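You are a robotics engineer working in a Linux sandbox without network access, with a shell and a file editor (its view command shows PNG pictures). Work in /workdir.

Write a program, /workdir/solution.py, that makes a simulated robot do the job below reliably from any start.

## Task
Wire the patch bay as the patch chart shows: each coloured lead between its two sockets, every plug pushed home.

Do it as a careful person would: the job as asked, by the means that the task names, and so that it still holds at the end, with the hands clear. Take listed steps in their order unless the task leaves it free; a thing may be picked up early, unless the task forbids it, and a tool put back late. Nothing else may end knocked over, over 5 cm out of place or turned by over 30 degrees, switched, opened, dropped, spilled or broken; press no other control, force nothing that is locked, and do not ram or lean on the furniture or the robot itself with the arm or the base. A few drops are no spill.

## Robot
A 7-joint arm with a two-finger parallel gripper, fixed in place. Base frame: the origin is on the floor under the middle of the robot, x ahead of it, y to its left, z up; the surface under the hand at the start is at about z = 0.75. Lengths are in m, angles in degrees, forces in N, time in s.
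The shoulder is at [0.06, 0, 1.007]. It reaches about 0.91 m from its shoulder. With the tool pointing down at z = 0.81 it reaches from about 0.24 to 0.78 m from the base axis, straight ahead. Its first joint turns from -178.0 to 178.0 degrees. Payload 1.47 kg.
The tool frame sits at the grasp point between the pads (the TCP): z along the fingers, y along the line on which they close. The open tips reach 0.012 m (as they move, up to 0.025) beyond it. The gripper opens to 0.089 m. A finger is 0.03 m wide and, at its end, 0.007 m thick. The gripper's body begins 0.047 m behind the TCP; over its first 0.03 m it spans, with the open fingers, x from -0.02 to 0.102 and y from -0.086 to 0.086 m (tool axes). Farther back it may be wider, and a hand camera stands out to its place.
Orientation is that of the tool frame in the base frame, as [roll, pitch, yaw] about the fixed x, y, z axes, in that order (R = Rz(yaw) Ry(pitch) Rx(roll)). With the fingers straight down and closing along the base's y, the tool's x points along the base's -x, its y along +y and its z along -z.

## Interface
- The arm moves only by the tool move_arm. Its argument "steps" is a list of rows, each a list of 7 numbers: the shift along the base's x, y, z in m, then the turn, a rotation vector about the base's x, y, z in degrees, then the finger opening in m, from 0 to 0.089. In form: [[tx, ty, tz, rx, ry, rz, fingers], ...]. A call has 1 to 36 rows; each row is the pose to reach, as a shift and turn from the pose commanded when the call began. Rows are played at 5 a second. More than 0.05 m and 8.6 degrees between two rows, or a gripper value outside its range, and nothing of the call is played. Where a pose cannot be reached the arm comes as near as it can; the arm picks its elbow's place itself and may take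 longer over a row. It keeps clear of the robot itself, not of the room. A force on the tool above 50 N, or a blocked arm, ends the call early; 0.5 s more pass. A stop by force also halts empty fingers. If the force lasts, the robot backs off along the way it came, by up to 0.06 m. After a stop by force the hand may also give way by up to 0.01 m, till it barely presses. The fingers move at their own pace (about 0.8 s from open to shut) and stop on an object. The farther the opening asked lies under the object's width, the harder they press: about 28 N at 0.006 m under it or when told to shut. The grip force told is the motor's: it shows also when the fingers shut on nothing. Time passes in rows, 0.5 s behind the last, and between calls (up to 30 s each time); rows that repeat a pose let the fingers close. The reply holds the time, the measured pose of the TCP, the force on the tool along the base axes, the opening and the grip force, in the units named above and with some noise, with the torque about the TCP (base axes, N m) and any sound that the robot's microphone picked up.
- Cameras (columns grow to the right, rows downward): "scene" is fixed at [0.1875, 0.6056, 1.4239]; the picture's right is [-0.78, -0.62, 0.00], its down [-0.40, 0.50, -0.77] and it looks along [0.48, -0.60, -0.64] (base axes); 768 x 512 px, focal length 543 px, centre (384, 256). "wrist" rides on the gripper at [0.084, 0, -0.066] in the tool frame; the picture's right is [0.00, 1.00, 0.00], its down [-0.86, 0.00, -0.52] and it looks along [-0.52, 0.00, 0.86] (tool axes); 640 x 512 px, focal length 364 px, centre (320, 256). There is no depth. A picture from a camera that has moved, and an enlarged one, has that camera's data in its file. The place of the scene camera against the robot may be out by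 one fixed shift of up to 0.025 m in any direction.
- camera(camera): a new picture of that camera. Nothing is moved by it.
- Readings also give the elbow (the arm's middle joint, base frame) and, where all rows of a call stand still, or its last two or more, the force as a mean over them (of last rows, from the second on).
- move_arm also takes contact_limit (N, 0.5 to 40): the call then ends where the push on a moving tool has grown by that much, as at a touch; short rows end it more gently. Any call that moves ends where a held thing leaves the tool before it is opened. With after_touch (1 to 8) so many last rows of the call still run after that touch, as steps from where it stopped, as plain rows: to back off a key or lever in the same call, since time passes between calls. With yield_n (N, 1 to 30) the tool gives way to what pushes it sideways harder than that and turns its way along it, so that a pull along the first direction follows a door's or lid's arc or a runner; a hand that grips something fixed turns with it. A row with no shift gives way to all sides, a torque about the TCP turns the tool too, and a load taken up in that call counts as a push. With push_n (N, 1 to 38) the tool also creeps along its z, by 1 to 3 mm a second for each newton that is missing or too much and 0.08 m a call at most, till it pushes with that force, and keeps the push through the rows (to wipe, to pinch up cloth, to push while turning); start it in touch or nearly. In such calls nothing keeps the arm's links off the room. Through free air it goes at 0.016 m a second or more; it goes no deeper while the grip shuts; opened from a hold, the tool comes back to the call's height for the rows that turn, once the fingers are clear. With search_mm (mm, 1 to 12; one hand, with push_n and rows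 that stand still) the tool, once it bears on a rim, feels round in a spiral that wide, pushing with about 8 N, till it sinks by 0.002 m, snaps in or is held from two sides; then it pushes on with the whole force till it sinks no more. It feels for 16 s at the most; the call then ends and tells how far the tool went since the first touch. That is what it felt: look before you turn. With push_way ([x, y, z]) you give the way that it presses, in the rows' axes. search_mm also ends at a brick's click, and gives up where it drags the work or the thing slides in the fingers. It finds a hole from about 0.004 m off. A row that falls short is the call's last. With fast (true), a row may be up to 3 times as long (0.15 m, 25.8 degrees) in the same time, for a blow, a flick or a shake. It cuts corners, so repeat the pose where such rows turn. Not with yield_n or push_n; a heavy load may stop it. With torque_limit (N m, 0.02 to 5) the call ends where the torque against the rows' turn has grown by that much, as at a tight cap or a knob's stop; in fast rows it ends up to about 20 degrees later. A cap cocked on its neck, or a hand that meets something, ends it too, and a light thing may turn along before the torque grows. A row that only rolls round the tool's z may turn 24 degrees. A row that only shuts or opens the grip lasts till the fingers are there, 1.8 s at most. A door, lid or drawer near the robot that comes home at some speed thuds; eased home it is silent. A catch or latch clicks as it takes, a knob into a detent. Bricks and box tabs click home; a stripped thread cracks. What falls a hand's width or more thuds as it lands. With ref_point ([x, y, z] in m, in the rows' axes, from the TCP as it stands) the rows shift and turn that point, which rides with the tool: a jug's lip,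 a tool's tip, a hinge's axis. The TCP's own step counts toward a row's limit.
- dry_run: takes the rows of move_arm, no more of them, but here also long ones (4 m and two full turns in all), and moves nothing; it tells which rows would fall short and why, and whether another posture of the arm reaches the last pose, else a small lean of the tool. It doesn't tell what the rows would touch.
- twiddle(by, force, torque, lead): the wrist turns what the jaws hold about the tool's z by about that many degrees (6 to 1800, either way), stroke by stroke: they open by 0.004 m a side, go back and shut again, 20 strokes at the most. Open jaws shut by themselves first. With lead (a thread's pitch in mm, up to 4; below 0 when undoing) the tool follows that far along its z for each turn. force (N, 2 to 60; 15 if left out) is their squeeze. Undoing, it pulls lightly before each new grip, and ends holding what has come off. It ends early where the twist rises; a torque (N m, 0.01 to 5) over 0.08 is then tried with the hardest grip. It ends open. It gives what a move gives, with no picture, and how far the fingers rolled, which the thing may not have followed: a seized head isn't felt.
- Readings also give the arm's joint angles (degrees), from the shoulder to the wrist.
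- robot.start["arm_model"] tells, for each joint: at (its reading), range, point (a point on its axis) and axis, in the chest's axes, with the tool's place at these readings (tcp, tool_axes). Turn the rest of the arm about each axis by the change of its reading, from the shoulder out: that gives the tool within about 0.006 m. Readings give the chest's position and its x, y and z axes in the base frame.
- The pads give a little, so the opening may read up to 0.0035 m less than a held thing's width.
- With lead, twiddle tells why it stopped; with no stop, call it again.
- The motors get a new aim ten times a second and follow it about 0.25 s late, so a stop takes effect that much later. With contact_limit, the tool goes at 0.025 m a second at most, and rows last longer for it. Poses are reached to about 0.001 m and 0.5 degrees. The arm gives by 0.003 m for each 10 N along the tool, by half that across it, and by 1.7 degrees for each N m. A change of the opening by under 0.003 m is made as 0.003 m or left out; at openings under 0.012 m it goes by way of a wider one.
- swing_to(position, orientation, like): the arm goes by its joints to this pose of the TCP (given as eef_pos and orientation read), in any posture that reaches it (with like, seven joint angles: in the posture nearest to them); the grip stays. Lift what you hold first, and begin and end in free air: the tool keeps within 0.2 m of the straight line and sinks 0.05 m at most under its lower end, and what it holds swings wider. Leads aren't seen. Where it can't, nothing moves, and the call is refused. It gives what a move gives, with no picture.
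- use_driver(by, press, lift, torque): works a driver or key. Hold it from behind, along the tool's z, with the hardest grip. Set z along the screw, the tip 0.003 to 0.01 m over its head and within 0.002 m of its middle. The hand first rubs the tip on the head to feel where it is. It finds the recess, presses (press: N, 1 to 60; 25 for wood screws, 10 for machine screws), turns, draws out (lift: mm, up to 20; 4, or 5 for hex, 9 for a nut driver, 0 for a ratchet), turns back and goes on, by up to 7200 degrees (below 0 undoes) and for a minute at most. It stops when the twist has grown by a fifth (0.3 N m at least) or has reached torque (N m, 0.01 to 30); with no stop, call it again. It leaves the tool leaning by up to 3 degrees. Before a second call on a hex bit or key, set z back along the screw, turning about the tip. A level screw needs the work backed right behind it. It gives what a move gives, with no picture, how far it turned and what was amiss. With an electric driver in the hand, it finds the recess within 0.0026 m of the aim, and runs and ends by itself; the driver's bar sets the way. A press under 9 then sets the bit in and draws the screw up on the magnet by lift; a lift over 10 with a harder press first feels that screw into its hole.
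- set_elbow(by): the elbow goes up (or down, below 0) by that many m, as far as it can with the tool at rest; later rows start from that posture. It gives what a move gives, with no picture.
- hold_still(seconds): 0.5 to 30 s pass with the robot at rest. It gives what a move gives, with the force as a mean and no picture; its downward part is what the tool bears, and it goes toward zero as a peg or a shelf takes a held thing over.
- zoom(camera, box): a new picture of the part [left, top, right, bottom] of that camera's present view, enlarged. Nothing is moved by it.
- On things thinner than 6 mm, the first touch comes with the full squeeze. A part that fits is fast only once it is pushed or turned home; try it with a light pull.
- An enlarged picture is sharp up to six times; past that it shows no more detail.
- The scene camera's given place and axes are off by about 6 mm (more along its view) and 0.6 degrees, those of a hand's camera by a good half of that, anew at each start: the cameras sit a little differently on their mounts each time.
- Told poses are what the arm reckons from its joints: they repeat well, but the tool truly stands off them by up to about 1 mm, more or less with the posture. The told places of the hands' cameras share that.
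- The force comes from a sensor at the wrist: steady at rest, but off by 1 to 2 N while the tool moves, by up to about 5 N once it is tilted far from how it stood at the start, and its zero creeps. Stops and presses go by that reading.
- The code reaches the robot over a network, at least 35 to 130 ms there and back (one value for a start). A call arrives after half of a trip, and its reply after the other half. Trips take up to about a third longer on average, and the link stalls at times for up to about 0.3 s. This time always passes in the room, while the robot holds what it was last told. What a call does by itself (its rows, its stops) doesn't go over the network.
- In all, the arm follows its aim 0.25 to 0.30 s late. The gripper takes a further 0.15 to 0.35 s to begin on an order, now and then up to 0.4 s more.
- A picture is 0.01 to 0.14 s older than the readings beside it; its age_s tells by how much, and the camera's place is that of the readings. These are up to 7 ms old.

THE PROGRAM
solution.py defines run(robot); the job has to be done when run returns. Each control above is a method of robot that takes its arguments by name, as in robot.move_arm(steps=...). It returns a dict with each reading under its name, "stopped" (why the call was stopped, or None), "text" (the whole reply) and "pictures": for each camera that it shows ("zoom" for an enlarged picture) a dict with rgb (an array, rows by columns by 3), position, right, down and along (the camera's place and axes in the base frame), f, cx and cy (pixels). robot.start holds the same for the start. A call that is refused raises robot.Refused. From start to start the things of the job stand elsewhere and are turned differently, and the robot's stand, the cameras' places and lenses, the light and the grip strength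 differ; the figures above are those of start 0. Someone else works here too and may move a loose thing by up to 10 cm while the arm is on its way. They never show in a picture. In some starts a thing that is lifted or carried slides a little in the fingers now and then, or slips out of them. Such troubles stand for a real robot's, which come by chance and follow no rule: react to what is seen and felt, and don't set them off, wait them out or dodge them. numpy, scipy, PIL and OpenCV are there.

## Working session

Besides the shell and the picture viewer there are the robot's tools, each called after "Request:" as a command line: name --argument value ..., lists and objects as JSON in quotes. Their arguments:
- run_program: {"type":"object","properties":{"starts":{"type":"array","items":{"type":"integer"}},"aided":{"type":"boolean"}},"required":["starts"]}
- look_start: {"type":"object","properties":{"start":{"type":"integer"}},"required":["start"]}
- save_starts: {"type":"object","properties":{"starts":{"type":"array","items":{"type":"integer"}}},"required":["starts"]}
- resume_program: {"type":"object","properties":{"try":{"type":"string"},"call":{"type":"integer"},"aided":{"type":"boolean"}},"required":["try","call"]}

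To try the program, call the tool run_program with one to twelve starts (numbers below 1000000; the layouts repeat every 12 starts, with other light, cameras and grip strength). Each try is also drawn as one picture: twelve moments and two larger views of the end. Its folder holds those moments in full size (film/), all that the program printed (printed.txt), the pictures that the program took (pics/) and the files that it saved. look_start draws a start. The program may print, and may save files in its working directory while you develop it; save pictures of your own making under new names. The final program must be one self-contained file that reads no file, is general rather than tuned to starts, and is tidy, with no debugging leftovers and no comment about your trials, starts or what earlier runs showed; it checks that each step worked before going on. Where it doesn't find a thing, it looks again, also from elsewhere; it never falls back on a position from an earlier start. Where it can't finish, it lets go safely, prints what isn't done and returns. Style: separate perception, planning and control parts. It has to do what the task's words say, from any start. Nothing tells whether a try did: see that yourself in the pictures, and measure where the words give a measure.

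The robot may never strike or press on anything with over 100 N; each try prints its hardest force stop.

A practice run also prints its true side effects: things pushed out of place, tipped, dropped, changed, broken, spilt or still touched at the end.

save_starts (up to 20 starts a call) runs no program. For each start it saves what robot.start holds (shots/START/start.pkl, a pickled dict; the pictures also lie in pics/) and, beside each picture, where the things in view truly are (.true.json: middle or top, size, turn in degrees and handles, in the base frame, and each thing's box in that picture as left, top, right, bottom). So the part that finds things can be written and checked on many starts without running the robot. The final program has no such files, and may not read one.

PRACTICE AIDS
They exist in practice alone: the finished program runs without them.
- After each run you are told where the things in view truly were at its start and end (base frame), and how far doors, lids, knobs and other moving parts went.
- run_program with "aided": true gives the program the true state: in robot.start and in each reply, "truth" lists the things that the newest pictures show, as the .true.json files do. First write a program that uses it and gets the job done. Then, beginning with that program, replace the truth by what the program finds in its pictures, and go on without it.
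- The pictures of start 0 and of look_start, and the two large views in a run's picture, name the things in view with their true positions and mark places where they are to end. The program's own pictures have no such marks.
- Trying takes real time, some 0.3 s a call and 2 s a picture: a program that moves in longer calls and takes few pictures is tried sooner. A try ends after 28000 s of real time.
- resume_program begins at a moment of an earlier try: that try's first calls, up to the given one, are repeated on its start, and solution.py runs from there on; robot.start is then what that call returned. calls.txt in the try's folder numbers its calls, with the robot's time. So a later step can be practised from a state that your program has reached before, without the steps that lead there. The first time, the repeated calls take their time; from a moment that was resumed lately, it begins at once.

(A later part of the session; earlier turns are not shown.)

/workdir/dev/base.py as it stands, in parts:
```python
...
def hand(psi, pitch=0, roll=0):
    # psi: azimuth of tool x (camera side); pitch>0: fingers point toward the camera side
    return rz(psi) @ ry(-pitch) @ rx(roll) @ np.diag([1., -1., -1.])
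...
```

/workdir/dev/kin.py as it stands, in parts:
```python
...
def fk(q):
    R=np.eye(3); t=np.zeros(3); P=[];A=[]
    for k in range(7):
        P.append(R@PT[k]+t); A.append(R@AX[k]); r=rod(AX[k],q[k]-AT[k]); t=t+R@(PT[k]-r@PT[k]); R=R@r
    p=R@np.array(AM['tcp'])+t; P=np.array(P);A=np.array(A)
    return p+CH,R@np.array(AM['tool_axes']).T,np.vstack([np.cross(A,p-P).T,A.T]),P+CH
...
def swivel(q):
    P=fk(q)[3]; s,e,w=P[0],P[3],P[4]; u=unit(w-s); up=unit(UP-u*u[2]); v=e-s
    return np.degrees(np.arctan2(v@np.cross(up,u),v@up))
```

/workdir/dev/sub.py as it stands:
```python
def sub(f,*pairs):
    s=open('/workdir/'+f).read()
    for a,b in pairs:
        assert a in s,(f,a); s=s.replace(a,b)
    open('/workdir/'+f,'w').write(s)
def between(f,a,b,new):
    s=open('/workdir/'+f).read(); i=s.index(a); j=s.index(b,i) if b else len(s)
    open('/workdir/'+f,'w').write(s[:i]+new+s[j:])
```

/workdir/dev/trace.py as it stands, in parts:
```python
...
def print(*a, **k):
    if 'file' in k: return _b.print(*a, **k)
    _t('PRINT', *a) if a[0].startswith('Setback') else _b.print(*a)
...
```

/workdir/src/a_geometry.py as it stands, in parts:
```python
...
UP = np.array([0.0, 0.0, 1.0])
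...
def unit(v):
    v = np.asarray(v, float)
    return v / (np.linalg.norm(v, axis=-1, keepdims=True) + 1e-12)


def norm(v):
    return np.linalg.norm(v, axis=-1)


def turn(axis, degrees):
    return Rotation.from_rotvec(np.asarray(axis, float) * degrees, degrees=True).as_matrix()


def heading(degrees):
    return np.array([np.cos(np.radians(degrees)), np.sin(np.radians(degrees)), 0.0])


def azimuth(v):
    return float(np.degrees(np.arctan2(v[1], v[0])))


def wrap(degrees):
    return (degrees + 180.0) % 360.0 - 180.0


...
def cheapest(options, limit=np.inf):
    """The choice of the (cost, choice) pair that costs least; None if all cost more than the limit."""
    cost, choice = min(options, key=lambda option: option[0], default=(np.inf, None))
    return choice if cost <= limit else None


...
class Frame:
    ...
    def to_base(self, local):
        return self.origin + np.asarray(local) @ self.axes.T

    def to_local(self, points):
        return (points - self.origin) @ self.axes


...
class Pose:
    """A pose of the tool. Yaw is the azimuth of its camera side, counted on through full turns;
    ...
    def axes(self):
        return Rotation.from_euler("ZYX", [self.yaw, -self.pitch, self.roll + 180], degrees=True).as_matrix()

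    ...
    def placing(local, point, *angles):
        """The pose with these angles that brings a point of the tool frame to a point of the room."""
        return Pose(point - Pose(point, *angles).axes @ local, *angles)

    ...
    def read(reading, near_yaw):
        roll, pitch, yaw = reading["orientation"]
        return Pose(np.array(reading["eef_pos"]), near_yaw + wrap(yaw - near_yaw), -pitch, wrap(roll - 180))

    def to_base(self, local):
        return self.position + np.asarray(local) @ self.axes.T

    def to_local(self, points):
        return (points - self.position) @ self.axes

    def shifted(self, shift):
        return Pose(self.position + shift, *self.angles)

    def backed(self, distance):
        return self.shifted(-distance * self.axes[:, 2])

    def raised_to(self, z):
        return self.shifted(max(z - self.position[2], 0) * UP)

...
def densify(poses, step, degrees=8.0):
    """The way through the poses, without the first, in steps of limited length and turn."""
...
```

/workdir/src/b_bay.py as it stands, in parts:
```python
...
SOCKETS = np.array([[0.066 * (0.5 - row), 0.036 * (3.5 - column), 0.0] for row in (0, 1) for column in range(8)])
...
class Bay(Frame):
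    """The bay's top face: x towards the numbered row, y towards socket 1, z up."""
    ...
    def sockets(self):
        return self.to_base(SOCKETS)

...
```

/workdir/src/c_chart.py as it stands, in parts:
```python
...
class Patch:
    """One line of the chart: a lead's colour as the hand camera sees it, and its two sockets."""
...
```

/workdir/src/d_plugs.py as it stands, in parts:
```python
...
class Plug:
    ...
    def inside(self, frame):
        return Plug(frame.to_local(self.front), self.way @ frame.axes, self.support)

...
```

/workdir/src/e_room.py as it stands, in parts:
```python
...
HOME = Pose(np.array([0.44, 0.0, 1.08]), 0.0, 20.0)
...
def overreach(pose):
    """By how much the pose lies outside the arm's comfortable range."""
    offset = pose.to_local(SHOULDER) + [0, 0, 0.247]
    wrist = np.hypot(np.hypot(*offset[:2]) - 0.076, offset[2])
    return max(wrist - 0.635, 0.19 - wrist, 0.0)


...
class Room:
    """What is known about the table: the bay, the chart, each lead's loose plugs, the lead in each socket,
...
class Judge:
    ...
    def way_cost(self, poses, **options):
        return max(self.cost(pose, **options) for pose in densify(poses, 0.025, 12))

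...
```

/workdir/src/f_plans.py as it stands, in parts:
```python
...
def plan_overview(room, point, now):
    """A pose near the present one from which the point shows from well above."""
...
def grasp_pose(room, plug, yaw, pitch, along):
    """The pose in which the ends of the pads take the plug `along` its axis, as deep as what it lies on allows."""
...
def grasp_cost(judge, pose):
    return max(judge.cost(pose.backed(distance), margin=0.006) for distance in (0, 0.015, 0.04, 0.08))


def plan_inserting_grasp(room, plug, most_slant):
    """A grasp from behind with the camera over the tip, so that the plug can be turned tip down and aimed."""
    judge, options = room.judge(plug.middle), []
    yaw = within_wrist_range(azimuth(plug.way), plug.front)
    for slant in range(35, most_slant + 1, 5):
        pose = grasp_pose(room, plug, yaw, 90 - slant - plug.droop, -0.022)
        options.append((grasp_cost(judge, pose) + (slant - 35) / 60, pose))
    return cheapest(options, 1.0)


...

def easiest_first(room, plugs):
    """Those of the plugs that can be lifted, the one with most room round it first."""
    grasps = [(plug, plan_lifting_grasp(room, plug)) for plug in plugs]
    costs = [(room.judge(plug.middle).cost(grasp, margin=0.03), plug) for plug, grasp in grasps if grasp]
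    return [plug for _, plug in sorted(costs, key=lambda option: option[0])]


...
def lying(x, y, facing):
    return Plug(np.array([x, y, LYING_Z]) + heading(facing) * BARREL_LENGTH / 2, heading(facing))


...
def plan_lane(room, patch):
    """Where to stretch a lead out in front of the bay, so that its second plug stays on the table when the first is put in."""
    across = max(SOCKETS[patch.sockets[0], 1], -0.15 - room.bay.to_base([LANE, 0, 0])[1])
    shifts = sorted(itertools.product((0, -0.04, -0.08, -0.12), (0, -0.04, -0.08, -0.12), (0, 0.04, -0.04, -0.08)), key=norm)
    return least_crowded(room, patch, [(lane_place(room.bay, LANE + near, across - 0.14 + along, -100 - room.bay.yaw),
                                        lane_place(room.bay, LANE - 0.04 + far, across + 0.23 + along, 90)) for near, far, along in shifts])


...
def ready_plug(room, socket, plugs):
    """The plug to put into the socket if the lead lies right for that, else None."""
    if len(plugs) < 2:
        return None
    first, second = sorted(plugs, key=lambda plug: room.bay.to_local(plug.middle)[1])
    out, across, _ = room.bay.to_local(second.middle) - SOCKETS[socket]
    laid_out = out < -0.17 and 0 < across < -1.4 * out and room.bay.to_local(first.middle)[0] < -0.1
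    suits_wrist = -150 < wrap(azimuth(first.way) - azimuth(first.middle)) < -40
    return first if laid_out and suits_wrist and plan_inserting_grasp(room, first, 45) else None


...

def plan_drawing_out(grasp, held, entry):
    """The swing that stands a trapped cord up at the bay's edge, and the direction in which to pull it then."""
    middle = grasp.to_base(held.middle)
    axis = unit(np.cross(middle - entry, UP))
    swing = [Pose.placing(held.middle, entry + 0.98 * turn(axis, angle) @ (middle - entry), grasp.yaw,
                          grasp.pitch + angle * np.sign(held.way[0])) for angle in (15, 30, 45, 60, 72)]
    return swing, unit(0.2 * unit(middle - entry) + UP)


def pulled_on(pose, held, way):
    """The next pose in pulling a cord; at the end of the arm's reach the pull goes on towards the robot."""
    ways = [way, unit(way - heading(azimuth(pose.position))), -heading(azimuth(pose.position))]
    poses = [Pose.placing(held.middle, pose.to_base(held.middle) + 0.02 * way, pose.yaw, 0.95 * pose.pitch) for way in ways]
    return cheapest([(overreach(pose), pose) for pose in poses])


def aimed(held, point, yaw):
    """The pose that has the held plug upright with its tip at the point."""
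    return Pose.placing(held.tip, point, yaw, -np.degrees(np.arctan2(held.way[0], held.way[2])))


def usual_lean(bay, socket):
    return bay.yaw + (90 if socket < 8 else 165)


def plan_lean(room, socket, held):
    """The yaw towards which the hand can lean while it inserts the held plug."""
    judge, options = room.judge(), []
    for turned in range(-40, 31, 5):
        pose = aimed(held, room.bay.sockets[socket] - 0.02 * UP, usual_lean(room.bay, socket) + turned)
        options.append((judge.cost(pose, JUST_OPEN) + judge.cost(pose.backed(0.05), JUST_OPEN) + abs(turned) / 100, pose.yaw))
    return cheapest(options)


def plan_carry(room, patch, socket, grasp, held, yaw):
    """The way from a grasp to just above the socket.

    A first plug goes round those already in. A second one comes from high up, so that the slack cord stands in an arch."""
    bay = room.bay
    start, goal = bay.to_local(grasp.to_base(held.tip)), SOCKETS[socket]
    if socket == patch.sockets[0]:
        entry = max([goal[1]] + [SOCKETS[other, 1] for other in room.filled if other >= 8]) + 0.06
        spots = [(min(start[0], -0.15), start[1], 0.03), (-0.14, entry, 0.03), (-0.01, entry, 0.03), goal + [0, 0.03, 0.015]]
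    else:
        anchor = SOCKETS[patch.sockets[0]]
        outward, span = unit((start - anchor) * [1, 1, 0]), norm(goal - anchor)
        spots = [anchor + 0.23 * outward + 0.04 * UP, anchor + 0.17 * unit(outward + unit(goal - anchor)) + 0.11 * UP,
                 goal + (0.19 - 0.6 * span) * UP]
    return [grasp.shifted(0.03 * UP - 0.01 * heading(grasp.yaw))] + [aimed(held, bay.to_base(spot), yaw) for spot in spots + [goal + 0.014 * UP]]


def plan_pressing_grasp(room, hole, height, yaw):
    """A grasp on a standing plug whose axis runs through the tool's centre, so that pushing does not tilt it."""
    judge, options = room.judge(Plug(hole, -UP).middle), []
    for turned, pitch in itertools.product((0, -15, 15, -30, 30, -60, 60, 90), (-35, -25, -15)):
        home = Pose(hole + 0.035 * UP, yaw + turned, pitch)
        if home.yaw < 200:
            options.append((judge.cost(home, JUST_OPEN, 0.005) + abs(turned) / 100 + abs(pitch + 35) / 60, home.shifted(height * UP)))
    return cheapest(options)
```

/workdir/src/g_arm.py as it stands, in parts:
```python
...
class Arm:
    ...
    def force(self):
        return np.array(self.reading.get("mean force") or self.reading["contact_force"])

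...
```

View /workdir/tmp/v.png

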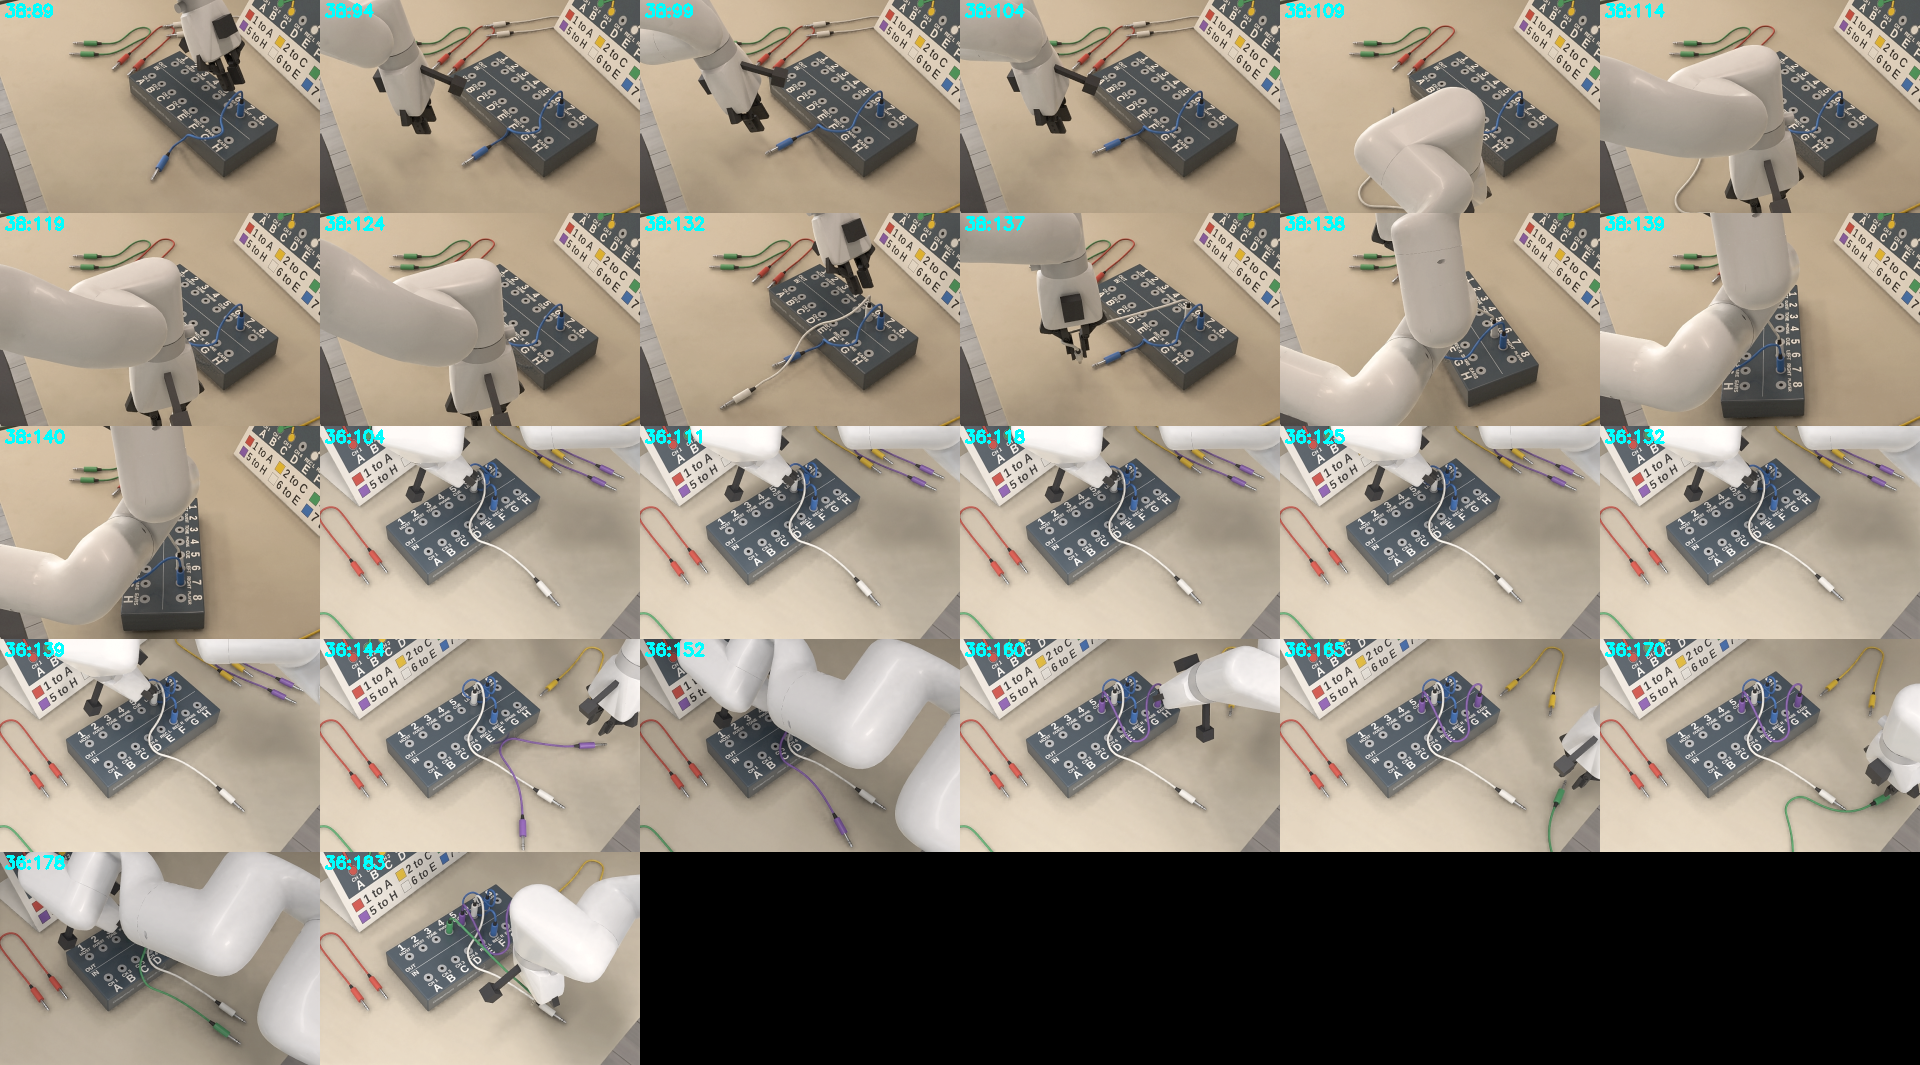

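```bash
cd /workdir && cat > tmp/p.py <<'EOF'
exec(open('/workdir/dev/sub.py').read())
between('src/f_plans.py','def plan_inserting_grasp','def easiest_first','''def plan_inserting_grasp(room, plug, tethered):
    """A grasp from behind with the camera over the tip, so that the plug can be turned tip down and aimed."""
    judge, options = room.judge(plug.middle), []
    yaw = azimuth(plug.way) % 360 - (0 if tethered else 360)
    for slant in range(35, 61 if tethered else 46, 5):
        pose = grasp_pose(room, plug, yaw, 90 - slant - plug.droop, -0.022)
        options.append((grasp_cost(judge, pose) + (slant - 35) / 60, pose))
    low, high = (60, 225) if tethered else (-160, -35)
    return cheapest(options, 1.0) if low < yaw - azimuth(plug.front) < high else None


def plan_lifting_grasp(room, plug, tethered=False, best_pitch=10):
    """A grasp from above, for moving a lead; for a tethered plug, one that cannot wind the cord round the hand."""
    judge, options = room.judge(plug.middle), []
    for side, pitch, along in itertools.product((180, 0) if tethered else (180, 0, 360), range(-30, 51, 10), (-0.017, -0.007, -0.027)):
        yaw = azimuth(plug.way) % 360 - side
        if abs(yaw - azimuth(plug.front)) < 195:
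            pose = grasp_pose(room, plug, yaw, pitch, along)
            awkward = abs(yaw - azimuth(plug.front)) / 400 + abs(pitch - best_pitch) / 200 + 15 * abs(along + 0.017)
            options.append((grasp_cost(judge, pose) + awkward, pose))
    return cheapest(options, 4.0)


''')
between('src/f_plans.py','def plan_carry','def plan_pressing_grasp','''def carried(bay, grasp, held, yaw, spots):
    return [grasp.shifted(0.03 * UP - 0.01 * heading(grasp.yaw))] + [aimed(held, bay.to_base(spot), yaw) for spot in spots]


def plan_first_carry(room, socket, grasp, held, yaw):
    """The way of a lead's first plug round those already in, to just above its socket."""
    start, goal = room.bay.to_local(grasp.to_base(held.tip)), SOCKETS[socket]
    entry = max([goal[1]] + [SOCKETS[other, 1] for other in room.filled if other >= 8]) + 0.06
    spots = [(min(start[0], -0.15), start[1], 0.03), (-0.14, entry, 0.03), (-0.01, entry, 0.03), goal + [0, 0.02, 0.03], goal + 0.014 * UP]
    return carried(room.bay, grasp, held, yaw, spots)


def plan_second_carry(room, patch, grasp, held, yaw):
    """The way of the second plug: high over the first and beyond it, so that the slack cord falls clear of the free sockets."""
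    judge, options = room.judge(), []
    anchor, goal = SOCKETS[list(patch.sockets)]
    outward = unit((room.bay.to_local(grasp.to_base(held.tip)) - anchor) * [1, 1, 0])
    for facing, reach in itertools.product((-40, -50, -60, -70, -80), (0.2, 0.16)):
        arc = [(outward, 0.22, 0.04), (outward, 0.14, 0.15), (outward, 0.02, 0.2), (heading(facing), 0.13, 0.16), (heading(facing), reach, 0.08)]
        spots = [anchor + distance * way + height * UP for way, distance, height in arc]
        way = carried(room.bay, grasp, held, yaw, spots + [goal + 0.03 * heading(facing) + 0.11 * UP, goal + 0.08 * UP, goal + 0.014 * UP])
        options.append((judge.way_cost(way[3:6], margin=0.03, held=held) - facing / 200 - 3 * reach, way))
    return cheapest(options)


''')
between('src/f_plans.py','def plan_drawing_out','def aimed','''def plan_drawing_out(grasp, held, entry):
    """The swing that stands a trapped cord up at the bay's edge."""
    middle = grasp.to_base(held.middle)
    axis = unit(np.cross(middle - entry, UP))
    return [Pose.placing(held.middle, entry + 0.98 * turn(axis, angle) @ (middle - entry), grasp.yaw,
                         grasp.pitch + angle * np.sign(held.way[0])) for angle in (15, 30, 45, 60, 72)]


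def pulled_on(pose, held, force):
    """The next pose in pulling a cord up. It gives way sideways, so as not to drag the bay, as far as the arm reaches."""
    way = 0.02 * UP + np.clip(0.004 * force, -0.012, 0.012) * [1, 1, 0] * (force[2] < -2.5)
    poses = [Pose.placing(held.middle, pose.to_base(held.middle) + way - back * heading(azimuth(pose.position)), pose.yaw, 0.93 * pose.pitch)
             for back in (0, 0.01, 0.02, 0.03)]
    return cheapest([(overreach(pose), pose) for pose in poses])


''')
sub('src/f_plans.py',
('''    suits_wrist = -150 < wrap(azimuth(first.way) - azimuth(first.middle)) < -40
    return first if laid_out and suits_wrist and plan_inserting_grasp(room, first, 45) else None''','''    return first if laid_out and plan_inserting_grasp(room, first, tethered=False) else None'''),
('max(SOCKETS[patch.sockets[0], 1], -0.15 -','max(SOCKETS[patch.sockets[0], 1], -0.18 -'),
('across - 0.14 + along, -100','across - 0.09 + along, -100'),('across + 0.23 + along','across + 0.27 + along'),
('out < -0.17 and 0 < across < -1.4 * out','out < -0.15 and 0 < across < -1.8 * out'))
EOF
python3 tmp/p.py; cat > tmp/k3.py <<'EOF'
exec(open('/workdir/dev/kin.py').read())
class S:
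    def __init__(s,q): s.q=np.radians(q); s.pose=HOME; s.err=0; s.go(HOME); s.err=0
    def go(s,*ps):
        for p in densify([s.pose,*ps],0.03,6):
            for _ in range(3):
                x,R,J,_=fk(s.q); e=np.r_[p.position-x,Rotation.from_matrix(p.axes@R.T).as_rotvec()]
                for _ in range(2):
                    d=J.T@np.linalg.solve(J@J.T+4e-4*np.eye(6),e); J=J*~(((s.q<=RNG[:,0])&(d<0))|((s.q>=RNG[:,1])&(d>0)))
                s.q=np.clip(s.q+d,*RNG.T)
            s.err=max(s.err,norm(e[:3])+0.1*norm(e[3:]))
        s.pose=ps[-1]
    def elbow(s):
        for _ in range(60):
            x,R,J,P=fk(s.q); n=np.linalg.svd(J)[2][-1]; g=(fk(s.q+0.01*n)[3][3,2]-P[3,2])/0.01
            q=s.q+0.08*np.sign(g)*n
            if (q<RNG[:,0]).any() or (q>RNG[:,1]).any() or fk(q)[3][3,2]<P[3,2]: break
            s.q=q; s.go(s.pose)
rng=np.random.default_rng(int(sys.argv[1])); ELB=int(sys.argv[2])
PS=[Patch((a,b),(0,0,0)) if 0 else type('P',(),dict(sockets=(a,b)))() for a,b in [(6,13),(5,12),(4,15),(3,9),(1,10),(0,8)]]
bad=[0,0]
for n in range(30):
    room=Room(Bay(np.array([rng.uniform(.54,.66),rng.uniform(-.17,.06),.805]),turn(UP,rng.uniform(-13,13))),Frame(np.array([0.85,0,.75]),np.eye(3))); p=PS[n%6]
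    for ep in (0,1):
        s=S(np.array([20,-37,-15,136,-13,60,10.5])*([1]*7 if rng.random()<.6 else [-1,1,-1,1,-1,1,-1]))
        if ep==0:
            l=plan_lane(room,p); m=l[0].middle; pl=lying(max(m[0]-rng.choice([0,0,.05,.1]),.31),m[1]+rng.uniform(-.06,.03),rng.uniform(-130,-85)); c=(l[0].middle+l[1].middle)/2
        else:
            az=rng.uniform(135,178); m=room.bay.sockets[p.sockets[0]]+0.28*heading(az); pl=lying(m[0],m[1],az+rng.uniform(-25,20)); c=pl.middle
        g=plan_inserting_grasp(room,pl,ep==1)
        if g is None: print('nograsp',ep); continue
        s.go(plan_overview(room,c,HOME)); s.go(g.backed(.09))
        if ELB: s.elbow()
        s.go(g); q0=np.degrees(s.q).round(); held=pl.inside(g); yaw=plan_lean(room,p.sockets[ep],held)
        way=plan_second_carry(room,p,g,held,yaw) if ep else plan_first_carry(room,p.sockets[0],g,held,yaw)
        for w in way:
            s.go(w)
            if ELB>1: s.elbow()
        s.go(way[-1].shifted(-0.04*UP)); q1=np.degrees(s.q).round()
        if s.err>0.003 or (abs(q1[4])>100 and q1[5]<-10): bad[ep]+=1; print(ep,p.sockets,room.bay.origin[:2].round(2),pl.middle[:2].round(2),round(g.yaw),round(s.err,3),q0,q1)
print(bad)
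EOF
for e in 0 1 2; do echo ELB $e; timeout 180 python3 tmp/k3.py 0 $e | sed 's/  */ /g; s/\. / /g' | tail -12; done
```

```text
ELB 0
0 (5, 12) [ 0.57 -0.11] [ 0.31 -0.32] -117 0.018 [-142 -38 117 145 -46 31 139.] [-146 -86 85 73 -116 -70 44.]
0 (1, 10) [ 0.55 -0.02] [ 0.31 -0.05] -91 0.006 [-49 -90 111 155 54 65 83.] [-105 -80 94 93 46 80 -96.]
0 (0, 8) [0.6 0.05] [0.31 0.03] -91 0.009 [-63 -43 112 149 1 55 130.] [ 64 52 -47 82 3 70 -72.]
0 (6, 13) [ 0.66 -0.1 ] [ 0.45 -0.25] -87 0.005 [-115 -67 115 145 23 8 79.] [-156 -52 138 81 -4 58 -85.]
1 (6, 13) [ 0.66 -0.1 ] [ 0.41 -0.13] 181 0.125 [ -43 54 40 91 -32 106 -171.] [-169 -18 152 136 -19 -8 -150.]
0 (5, 12) [ 0.57 -0.14] [ 0.31 -0.31] -112 0.011 [-118 -79 114 148 51 26 67.] [ 11 27 -20 111 -39 44 -73.]
0 (3, 9) [ 0.58 -0.13] [ 0.31 -0.22] -103 0.006 [-11 10 1 154 -76 58 161.] [ 33 30 -34 111 -27 46 -73.]
1 (5, 12) [0.6 0.06] [0.36 0.09] 165 0.04 [ 136 -52 -126 112 -15 88 -141.] [ 64 11 -59 141 -70 8 -82.]
0 (4, 15) [ 0.65 -0.15] [ 0.42 -0.24] -95 0.048 [-128 -41 117 141 -48 26 136.] [-160 -90 78 47 -111 -78 55.]
1 (1, 10) [ 0.6 -0.14] [ 0.37 -0.01] 189 0.004 [ 134 -57 -122 106 -35 104 -154.] [ 37 14 -53 146 -38 -13 -135.]
1 (0, 8) [ 0.64 -0.07] [0.39 0.17] 169 0.02 [ 35 45 -26 97 32 99 -175.] [-31 12 28 135 -99 4 -85.]
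[14, 9]
ELB 1
1 (6, 13) [ 0.66 -0.1 ] [ 0.41 -0.13] 181 0.125 [ -43 54 40 91 -32 106 -171.] [-169 -18 152 136 -19 -8 -150.]
0 (5, 12) [ 0.57 -0.14] [ 0.31 -0.31] -112 0.004 [-175 -19 149 145 -75 47 154.] [-142 -37 129 113 -12 36 -90.]
1 (5, 12) [ 0.57 -0.14] [ 0.35 -0.09] 160 0.01 [ 150 -31 -167 115 -4 85 -174.] [ 138 -10 -164 154 -21 -24 -175.]
1 (4, 15) [ 0.56 -0.05] [ 0.32 -0.05] 179 0.027 [ 151 -32 -157 119 -13 87 -174.] [ -57 7 31 152 -18 -13 -175.]
0 (3, 9) [ 0.58 -0.13] [ 0.31 -0.22] -103 0.005 [ 2 10 -12 155 -75 56 161.] [ 36 31 -38 111 -23 45 -75.]
1 (6, 13) [ 0.62 -0.1 ] [ 0.44 -0.02] 155 0.246 [ 164 -28 -172 114 7 73 -166.] [ 157 -88 -175 -3 -168 -45 -21.]
1 (5, 12) [0.6 0.06] [0.36 0.09] 165 0.04 [ 174 -35 -169 112 11 87 -165.] [ 147 -8 -140 139 -84 21 -74.]
0 (4, 15) [ 0.65 -0.15] [ 0.42 -0.24] -95 0.01 [-175 -21 165 138 -77 51 152.] [-151 -45 137 95 -9 42 -94.]
1 (4, 15) [ 0.65 -0.15] [ 0.44 -0.04] 168 0.121 [ 164 -33 -171 106 -1 81 -174.] [ -42 89 -48 -3 -100 -54 -43.]
1 (1, 10) [ 0.6 -0.14] [ 0.37 -0.01] 189 0.013 [ 162 -39 -156 108 -15 93 -174.] [ -14 11 -5 134 -100 -1 -80.]
1 (0, 8) [ 0.64 -0.07] [0.39 0.17] 169 0.004 [ 13 42 1 98 19 92 -164.] [-31 12 28 135 -99 4 -85.]
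[10, 17]
ELB 2
0 (6, 13) [ 0.66 -0.1 ] [ 0.45 -0.25] -87 0.015 [-175 -21 163 138 -86 47 153.] [-175 -45 166 80 -29 62 -72.]
1 (6, 13) [ 0.66 -0.1 ] [ 0.41 -0.13] 181 0.125 [ -43 54 40 91 -32 106 -171.] [-170 -18 151 135 -31 -7 -139.]
0 (5, 12) [ 0.57 -0.14] [ 0.31 -0.31] -112 0.004 [-175 -19 149 145 -75 47 154.] [-175 -26 167 110 -42 45 -71.]
1 (5, 12) [ 0.57 -0.14] [ 0.35 -0.09] 160 0.01 [ 150 -31 -167 115 -4 85 -174.] [ 138 -10 -164 154 -21 -24 -175.]
1 (4, 15) [ 0.56 -0.05] [ 0.32 -0.05] 179 0.008 [ 151 -32 -157 119 -13 87 -174.] [ -57 7 30 152 -18 -13 -175.]
0 (3, 9) [ 0.58 -0.13] [ 0.31 -0.22] -103 0.005 [ 2 10 -12 155 -75 56 161.] [ 7 26 -5 109 -43 53 -63.]
1 (6, 13) [ 0.62 -0.1 ] [ 0.44 -0.02] 155 0.032 [ 164 -28 -172 114 7 73 -166.] [ 101 -26 -122 132 -175 20 -31.]
1 (5, 12) [0.6 0.06] [0.36 0.09] 165 0.04 [ 174 -35 -169 112 11 87 -165.] [ 170 -7 -164 139 -82 18 -75.]
0 (4, 15) [ 0.65 -0.15] [ 0.42 -0.24] -95 0.01 [-175 -21 165 138 -77 51 152.] [-175 -37 169 93 -38 49 -77.]
1 (4, 15) [ 0.65 -0.15] [ 0.44 -0.04] 168 0.119 [ 164 -33 -171 106 -1 81 -174.] [ -45 35 3 119 -59 -31 -151.]
1 (1, 10) [ 0.6 -0.14] [ 0.37 -0.01] 189 0.013 [ 162 -39 -156 108 -15 93 -174.] [ 38 15 -56 144 -52 -13 -121.]
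[9, 14]
```

```bash
cd /workdir && cat runs/019*/moves.txt | grep -c swing_to; cat runs/019*/moves.txt | grep -c set_elbow; grep -h -m1 "out of reach" runs/019_start{47,40,43,37,45}/moves.txt | cut -c1-330 | sed 's/out of reach, approached as far as the arm can//; s/, / /g'; python3 - <<'EOF'
exec(open('/workdir/dev/sub.py').read())
sub('src/f_plans.py',('(90 if socket < 8 else 165)','(90 if socket < 8 else 110)'),('for turned in range(-40, 31, 5):','for turned in range(-30, 71, 5):'))
sub('tmp/k3.py',('''        s.go(plan_overview(room,c,HOME)); s.go(g.backed(.09))
        if ELB: s.elbow()
''','''        hi=g.backed(.09).raised_to(1.02); s.place(hi,ELB+rng.uniform(-15,15)); qh=np.degrees(s.q).round(); s.go(g.backed(.09))
'''),('            if ELB>1: s.elbow()\n',''),
('rng=np.random','''    def place(s,pose,sw):
        az=azimuth(pose.position); q0=np.radians([az-sw,20,sw,110,0,80,np.clip(az-pose.yaw,-170,170)])
        def f(q):
            x,R,J,P=fk(q); return np.r_[(pose.position-x)*100,Rotation.from_matrix(pose.axes@R.T).as_rotvec()*30,(swivel(q)-sw)/60]
        s.q=least_squares(f,q0,bounds=RNG.T).x; s.pose=pose
rng=np.random'''),('round(s.err,3),q0,q1)','round(yaw),round(s.err,3),qh,q0,q1)'),
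('''        if s.err>0.003 or''','''        if n<3: print('   ex',ep,round(azimuth(hi.position)),round(yaw),qh,q0,q1)
        if s.err>0.006 or'''))
EOF
for e in -35 0 35 50; do echo SW $e; timeout 180 python3 tmp/k3.py 0 $e | sed 's/  */ /g; s/\. / /g' | tail -14; done
```

```text
31
5
158.3 17 move_arm {'steps': 6 'contact_limit': 8} [0.4052 -0.5102 0.8037] [179.8 -24.0 119.9] [0.2 -0.2 0.1] 0.0256 [-57.1 76.0 2.5 21.4 -0.6 106.6 -175.9] [': row 3 (row 3: joint 7 at its end (1 is at the shoulder); short by 0.007 m and 0.0 degrees)']
913.3 112 move_arm {'steps': 7} [0.3837 0.0176 0.9436] [-179.9 -68.6 -19.8] [-0.9 0.4 -0.6] 0.0884 [-9.0 -60.8 24.9 180.6 -104.4 12.4 133.9] [": row 4 (row 4: the arm would meet the robot's body; short by 0.01 m and 3.0 degrees)"]
536.1 60 move_arm {'steps': 33 'contact_limit': 7} [0.3419 -0.0054 0.8905] [-179.7 34.6 162.2] [-0.8 -0.4 -0.5] 0.0137 [53.4 -94.4 -55.3 180.9 -88.3 83.4 -107.1] [': row 12 (row 12: joint 4 at its end (1 is at the shoulder); short by 0.005 m and 4.0 degrees)']
1373.0 166 move_arm {'steps': 33 'contact_limit': 7} [0.3555 -0.0401 0.8864] [179.7 35.7 169.0] [0.2 -0.6 0.2] 0.014 [30.9 -83.6 -62.1 180.9 -89.7 58.2 -127.9] [': row 12 (row 12: joint 4 at its end (1 is at the shoulder); short by 0.007 m and 7.0 degrees)']
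316.8 29 move_arm {'steps': 12 'contact_limit': 7} [0.63 -0.1952 0.8859] [179.7 35.2 90.8] [0.6 -0.3 0.0] 0.0135 [-174.6 -84.0 76.2 27.5 -112.5 -86.7 64.9] [': row 9 (row 9: joint 1 at its end (1 is at the shoulder); short by 0.018 m and 0.0 degrees)']
SW -35
0 (4, 15) [ 0.62 -0.03] [ 0.32 -0.12] -101 87 0.011 [ 89 -31 -51 134 -50 119 152.] [ 85 31 -69 156 -32 42 143.] [ 167 -41 -150 88 -55 77 -50.]
 ex 1 11 117 [ -46 35 64 85 -0 105 -128.] [ -44 46 55 114 -11 69 -130.] [-111 -52 108 138 0 6 -103.]
1 (0, 8) [ 0.57 -0.16] [0.38 0.13] 161 108 0.01 [ -35 44 58 75 2 121 -131.] [ -38 53 52 108 -9 85 -138.] [ -92 -52 102 132 27 36 -114.]
1 (6, 13) [ 0.55 -0.03] [ 0.32 -0.09] 172 121 0.007 [ -49 34 50 81 -15 131 -167.] [ -55 43 45 114 -24 94 -163.] [ -96 -37 100 145 13 14 -122.]
0 (5, 12) [ 0.6 -0.05] [ 0.33 -0.21] -98 97 0.009 [ 55 -33 -33 143 -58 106 135.] [ 50 18 -56 155 -70 44 157.] [ 46 41 -51 106 -6 43 -89.]
0 (4, 15) [0.54 0.03] [ 0.38 -0.09] -90 103 0.014 [ 96 -26 -54 131 -54 113 145.] [ 84 33 -65 151 -36 40 141.] [ 170 -24 -150 114 -55 63 -50.]
0 (3, 9) [ 0.57 -0.05] [ 0.38 -0.17] -97 89 0.008 [ 88 -32 -57 132 -61 114 142.] [ 124 -30 -121 144 -82 82 163.] [ 167 -33 -150 101 -53 72 -47.]
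1 (3, 9) [ 0.57 -0.05] [0.33 0.04] 142 109 0.066 [ -70 28 65 98 8 114 -139.] [ -64 43 53 126 -5 76 -142.] [-133 -17 152 125 -38 48 -60.]
0 (4, 15) [ 0.59 -0.06] [ 0.43 -0.24] -91 102 0.001 [ 67 -26 -52 134 -68 96 128.] [ 51 39 -62 142 -58 25 142.] [ 35 70 -62 60 -156 -64 72.]
0 (6, 13) [ 0.55 -0.06] [ 0.33 -0.31] -97 96 0.026 [ 60 -51 -48 146 -78 113 128.] [ 80 -42 -107 151 -110 88 151.] [ 49 35 -55 118 -11 36 -88.]
1 (1, 10) [ 0.63 -0.06] [0.39 0.08] 154 108 0.007 [ -42 44 58 74 1 122 -132.] [ -46 53 52 107 -10 86 -139.] [-102 -58 106 117 29 43 -113.]
1 (6, 13) [ 0.64 -0.07] [ 0.42 -0.08] 153 122 0.008 [ -24 61 19 23 -0 150 -160.] [ -33 48 19 90 -3 98 -165.] [-42 24 39 120 -75 42 -71.]
1 (3, 9) [0.59 0 ] [0.34 0.06] 173 108 0.011 [ -39 39 59 81 -5 127 -146.] [ -44 49 52 114 -18 90 -147.] [-132 -22 156 117 -34 52 -60.]
[7, 6]
SW 0
 ex 0 -23 96 [ 26 -15 -21 134 -54 91 128.] [ 17 20 -30 143 -68 50 153.] [ 27 48 -45 93 -4 42 -98.]
 ex 1 -7 126 [ -0 12 -22 95 24 97 -141.] [ 3 25 -18 119 33 63 -154.] [ 30 26 -39 126 -106 30 -29.]
 ex 0 -6 87 [ 12 -19 14 138 -38 97 133.] [ 4 11 6 153 -60 63 163.] [ 38 43 -38 92 -11 59 -74.]
 ex 1 11 117 [ 2 20 -2 84 21 110 -148.] [ 6 29 -0 114 24 73 -157.] [ 4 16 -8 130 -85 40 -47.]
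0 (6, 13) [ 0.55 -0.03] [ 0.4 -0.25] -111 101 0.011 [-57 -4 58 122 -47 87 125.] [-53 33 44 130 -79 81 158.] [-21 24 25 114 -59 55 -59.]
0 (5, 12) [ 0.6 -0.05] [ 0.33 -0.21] -98 97 0.011 [-11 -29 22 146 -43 82 119.] [-24 11 17 154 -80 60 161.] [ 25 77 -69 45 -148 -73 74.]
0 (1, 10) [0.6 0.04] [0.37 0.05] -111 84 0.024 [ 78 19 -44 100 -20 111 141.] [ 72 34 -40 126 -12 72 148.] [ 172 -82 -91 61 -102 123 -37.]
0 (5, 12) [ 0.54 -0.09] [ 0.31 -0.23] -98 79 0.058 [-11 -34 19 150 -44 81 117.] [-26 9 15 157 -83 58 162.] [ 30 28 -34 112 -24 53 -65.]
0 (4, 15) [ 0.59 -0.06] [ 0.43 -0.24] -91 102 0.017 [-32 -18 33 137 -49 70 114.] [-38 22 29 139 -89 64 154.] [-132 -35 133 111 -15 40 -84.]
0 (6, 13) [ 0.55 -0.06] [ 0.33 -0.31] -97 96 0.011 [ 16 -31 -19 148 -65 83 119.] [ 8 16 -34 149 -93 43 159.] [ 35 68 -69 73 -149 -59 64.]
0 (3, 9) [ 0.64 -0.06] [ 0.46 -0.16] -89 98 0.018 [ 78 -14 -55 127 -59 94 129.] [ 58 36 -56 139 -48 35 139.] [ 47 46 -47 96 -4 50 -86.]
0 (6, 13) [ 0.64 -0.07] [ 0.49 -0.26] -89 102 0.006 [ 9 -5 -7 127 -59 73 117.] [ 1 27 -14 128 -80 48 148.] [-38 48 49 90 -77 72 -65.]
1 (6, 13) [ 0.64 -0.07] [ 0.42 -0.08] 153 122 0.006 [ -18 60 -9 24 17 151 -169.] [ -16 46 -2 90 8 99 -175.] [-12 19 6 122 -63 32 -76.]
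[8, 1]
SW 35
 ex 1 11 117 [ 45 35 -65 82 41 122 -166.] [ 49 42 -50 111 48 88 -175.] [ 71 57 -70 137 27 7 -124.]
0 (3, 9) [ 0.58 -0.06] [ 0.31 -0.19] -104 100 0.007 [-36 -36 45 144 -29 80 113.] [-59 18 56 153 -76 73 166.] [ 43 73 -72 65 -146 -67 71.]
0 (6, 13) [ 0.55 -0.03] [ 0.4 -0.25] -111 101 0.016 [-90 -35 80 125 -21 70 104.] [-127 -51 116 137 -15 34 119.] [-44 34 53 113 -71 67 -54.]
0 (5, 12) [ 0.6 -0.05] [ 0.33 -0.21] -98 97 0.003 [-51 -51 53 149 -18 66 95.] [-103 -48 106 160 -24 19 125.] [-155 -77 111 45 -148 -73 74.]
0 (3, 9) [ 0.57 -0.05] [ 0.38 -0.17] -97 89 0.007 [-54 -38 61 138 -23 71 105.] [-106 -43 112 150 -28 30 130.] [ 29 31 -20 103 -28 59 -61.]
0 (1, 10) [0.6 0.04] [0.37 0.05] -111 84 0.024 [103 45 -84 101 -2 106 118.] [ 96 58 -65 126 15 73 124.] [ 172 -82 -91 61 -102 123 -37.]
0 (5, 12) [ 0.54 -0.09] [ 0.31 -0.23] -98 79 0.002 [-50 -54 50 153 -19 64 93.] [-105 -49 104 163 -28 15 127.] [-151 -72 113 64 -152 -71 82.]
0 (0, 8) [0.54 0.01] [ 0.31 -0.03] -122 102 0.027 [110 36 -94 116 -7 104 124.] [ 91 48 -65 140 10 66 130.] [ 167 -38 -125 106 -61 83 -36.]
0 (6, 13) [ 0.55 -0.06] [ 0.33 -0.31] -97 96 0.003 [-46 -36 32 151 -44 58 103.] [ -69 18 43 150 -100 62 157.] [ 35 68 -69 73 -149 -59 64.]
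0 (3, 9) [ 0.64 -0.06] [ 0.46 -0.16] -89 98 0.017 [-54 -22 64 130 -37 71 113.] [-117 -41 120 140 -41 32 134.] [-27 48 52 91 -72 81 -52.]
0 (6, 13) [ 0.64 -0.07] [ 0.49 -0.26] -89 102 0.029 [-83 -32 74 131 -30 52 97.] [-129 -54 116 134 -31 16 119.] [-161 -40 152 95 -25 43 -87.]
1 (6, 13) [ 0.64 -0.07] [ 0.42 -0.08] 153 122 0.007 [ -14 61 -27 24 28 152 -175.] [ -16 46 -2 90 8 99 -175.] [-12 19 6 122 -63 32 -76.]
0 (5, 12) [ 0.61 -0.15] [ 0.36 -0.29] -111 87 0.03 [-80 -31 67 133 -29 67 106.] [-132 -45 115 143 -32 28 128.] [-150 -44 134 99 -7 46 -88.]
[13, 1]
SW 50
0 (5, 12) [ 0.64 -0.16] [ 0.36 -0.25] -106 96 0.038 [-74 -43 65 138 -19 64 98.] [-119 -50 111 148 -19 24 120.] [ 16 42 -31 92 -20 44 -89.]
 ex 1 -7 126 [ 41 46 -92 91 53 120 -165.] [ 48 58 -75 115 68 94 -175.] [ 55 58 -52 127 73 -17 -174.]
 ex 0 -6 87 [-50 -54 63 141 -8 79 99.] [-84 -51 109 158 3 36 117.] [ 30 40 -28 91 -20 60 -68.]
0 (4, 15) [ 0.62 -0.03] [ 0.32 -0.12] -101 87 0.009 [-50 -54 63 141 -8 79 99.] [-84 -51 109 158 3 36 117.] [ 30 40 -28 91 -20 60 -68.]
 ex 1 11 117 [ 50 45 -79 80 49 129 -172.] [ 49 42 -50 111 48 88 -175.] [ 71 57 -70 137 27 7 -124.]
0 (3, 9) [ 0.58 -0.06] [ 0.31 -0.19] -104 100 0.016 [-50 -47 55 145 -19 74 103.] [-101 -42 107 159 -25 29 131.] [ 36 27 -29 112 -31 48 -69.]
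0 (6, 13) [ 0.55 -0.03] [ 0.4 -0.25] -111 101 0.012 [-94 -49 79 126 -8 67 93.] [-121 -60 114 137 3 33 106.] [-29 26 34 113 -62 58 -58.]
0 (1, 10) [0.6 0.04] [0.37 0.05] -111 84 0.024 [103 58 -92 101 6 107 108.] [102 70 -71 125 26 77 114.] [ 172 -82 -91 61 -102 123 -37.]
0 (6, 13) [ 0.55 -0.06] [ 0.33 -0.31] -97 96 0.012 [-62 -45 45 153 -30 50 92.] [-128 -55 104 154 -52 3 138.] [-142 -88 82 78 -115 -73 46.]
0 (3, 9) [ 0.64 -0.06] [ 0.46 -0.16] -89 98 0.02 [-65 -35 71 132 -25 64 102.] [-110 -49 115 141 -25 27 122.] [-134 -45 133 96 -5 50 -86.]
0 (6, 13) [ 0.64 -0.07] [ 0.49 -0.26] -89 102 0.014 [-89 -46 76 132 -12 47 84.] [-125 -61 114 136 -7 13 101.] [-161 -40 152 95 -25 43 -87.]
1 (6, 13) [ 0.64 -0.07] [ 0.42 -0.08] 153 122 0.007 [ -14 61 -27 24 28 152 -175.] [ -16 46 -2 90 8 99 -175.] [-12 19 6 122 -63 32 -76.]
0 (5, 12) [ 0.61 -0.15] [ 0.36 -0.29] -111 87 0.023 [-88 -45 71 134 -15 62 95.] [-126 -55 113 144 -10 24 113.] [-33 39 34 94 -63 68 -59.]
[9, 1]
```

```bash
cd /workdir && python3 - <<'EOF'
exec(open('/workdir/dev/sub.py').read())
sub('src/f_plans.py',('''    spots = [(min(start[0], -0.15), start[1], 0.03), (-0.14, entry, 0.03), (-0.01, entry, 0.03), goal + [0, 0.02, 0.03], goal + 0.014 * UP]
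    return carried(room.bay, grasp, held, yaw, spots)
''','''    spots = [(-0.13, entry, 0.03), (-0.01, entry, 0.03), goal + [0, 0.02, 0.03], goal + 0.014 * UP]
    lifted, *way = carried(room.bay, grasp, held, yaw, spots)
    return [lifted, aimed(held, room.bay.to_base([-0.17, start[1] + 0.05, 0.03]), grasp.yaw + 60), *way]
'''))
EOF
sed -i 's/if n<3: print/if n<0: print/' tmp/k3.py; for e in -20 0 20; do echo SW $e; timeout 180 python3 tmp/k3.py 1 $e | sed 's/  */ /g; s/\. / /g' | tail -8; done
```

```text
SW -20
1 (6, 13) [ 0.66 -0.14] [ 0.41 -0.18] 185 110 0.008 [ -36 71 95 41 -77 162 -175.] [ -62 102 99 81 -83 150 -155.] [ -69 97 101 115 -127 115 -76.]
[0, 1]
SW 0
1 (6, 13) [ 0.66 -0.14] [ 0.41 -0.18] 185 110 0.008 [ -36 70 93 41 -75 161 -175.] [ -62 102 98 81 -82 149 -155.] [ -70 96 100 115 -126 114 -76.]
0 (6, 13) [0.57 0.01] [ 0.31 -0.16] -95 84 0.011 [ 25 -30 1 147 -44 97 130.] [ 14 7 -10 159 -71 57 163.] [ 41 36 -42 105 -14 54 -71.]
1 (3, 9) [ 0.55 -0.03] [0.32 0.07] 138 104 0.009 [ -27 9 12 106 23 115 -152.] [ -23 24 14 132 23 75 -162.] [-96 -33 115 125 -7 45 -76.]
[1, 2]
SW 20
1 (6, 13) [ 0.66 -0.14] [ 0.41 -0.18] 185 110 0.009 [ -37 69 91 42 -73 160 -175.] [ -62 101 98 81 -82 149 -155.] [ -70 96 100 115 -126 114 -76.]
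0 (0, 8) [ 0.56 -0.1 ] [ 0.38 -0.06] -86 85 0.026 [-26 -30 56 136 -27 83 117.] [-27 22 49 147 -71 76 166.] [ 7 34 12 95 -41 73 -48.]
[1, 1]
```

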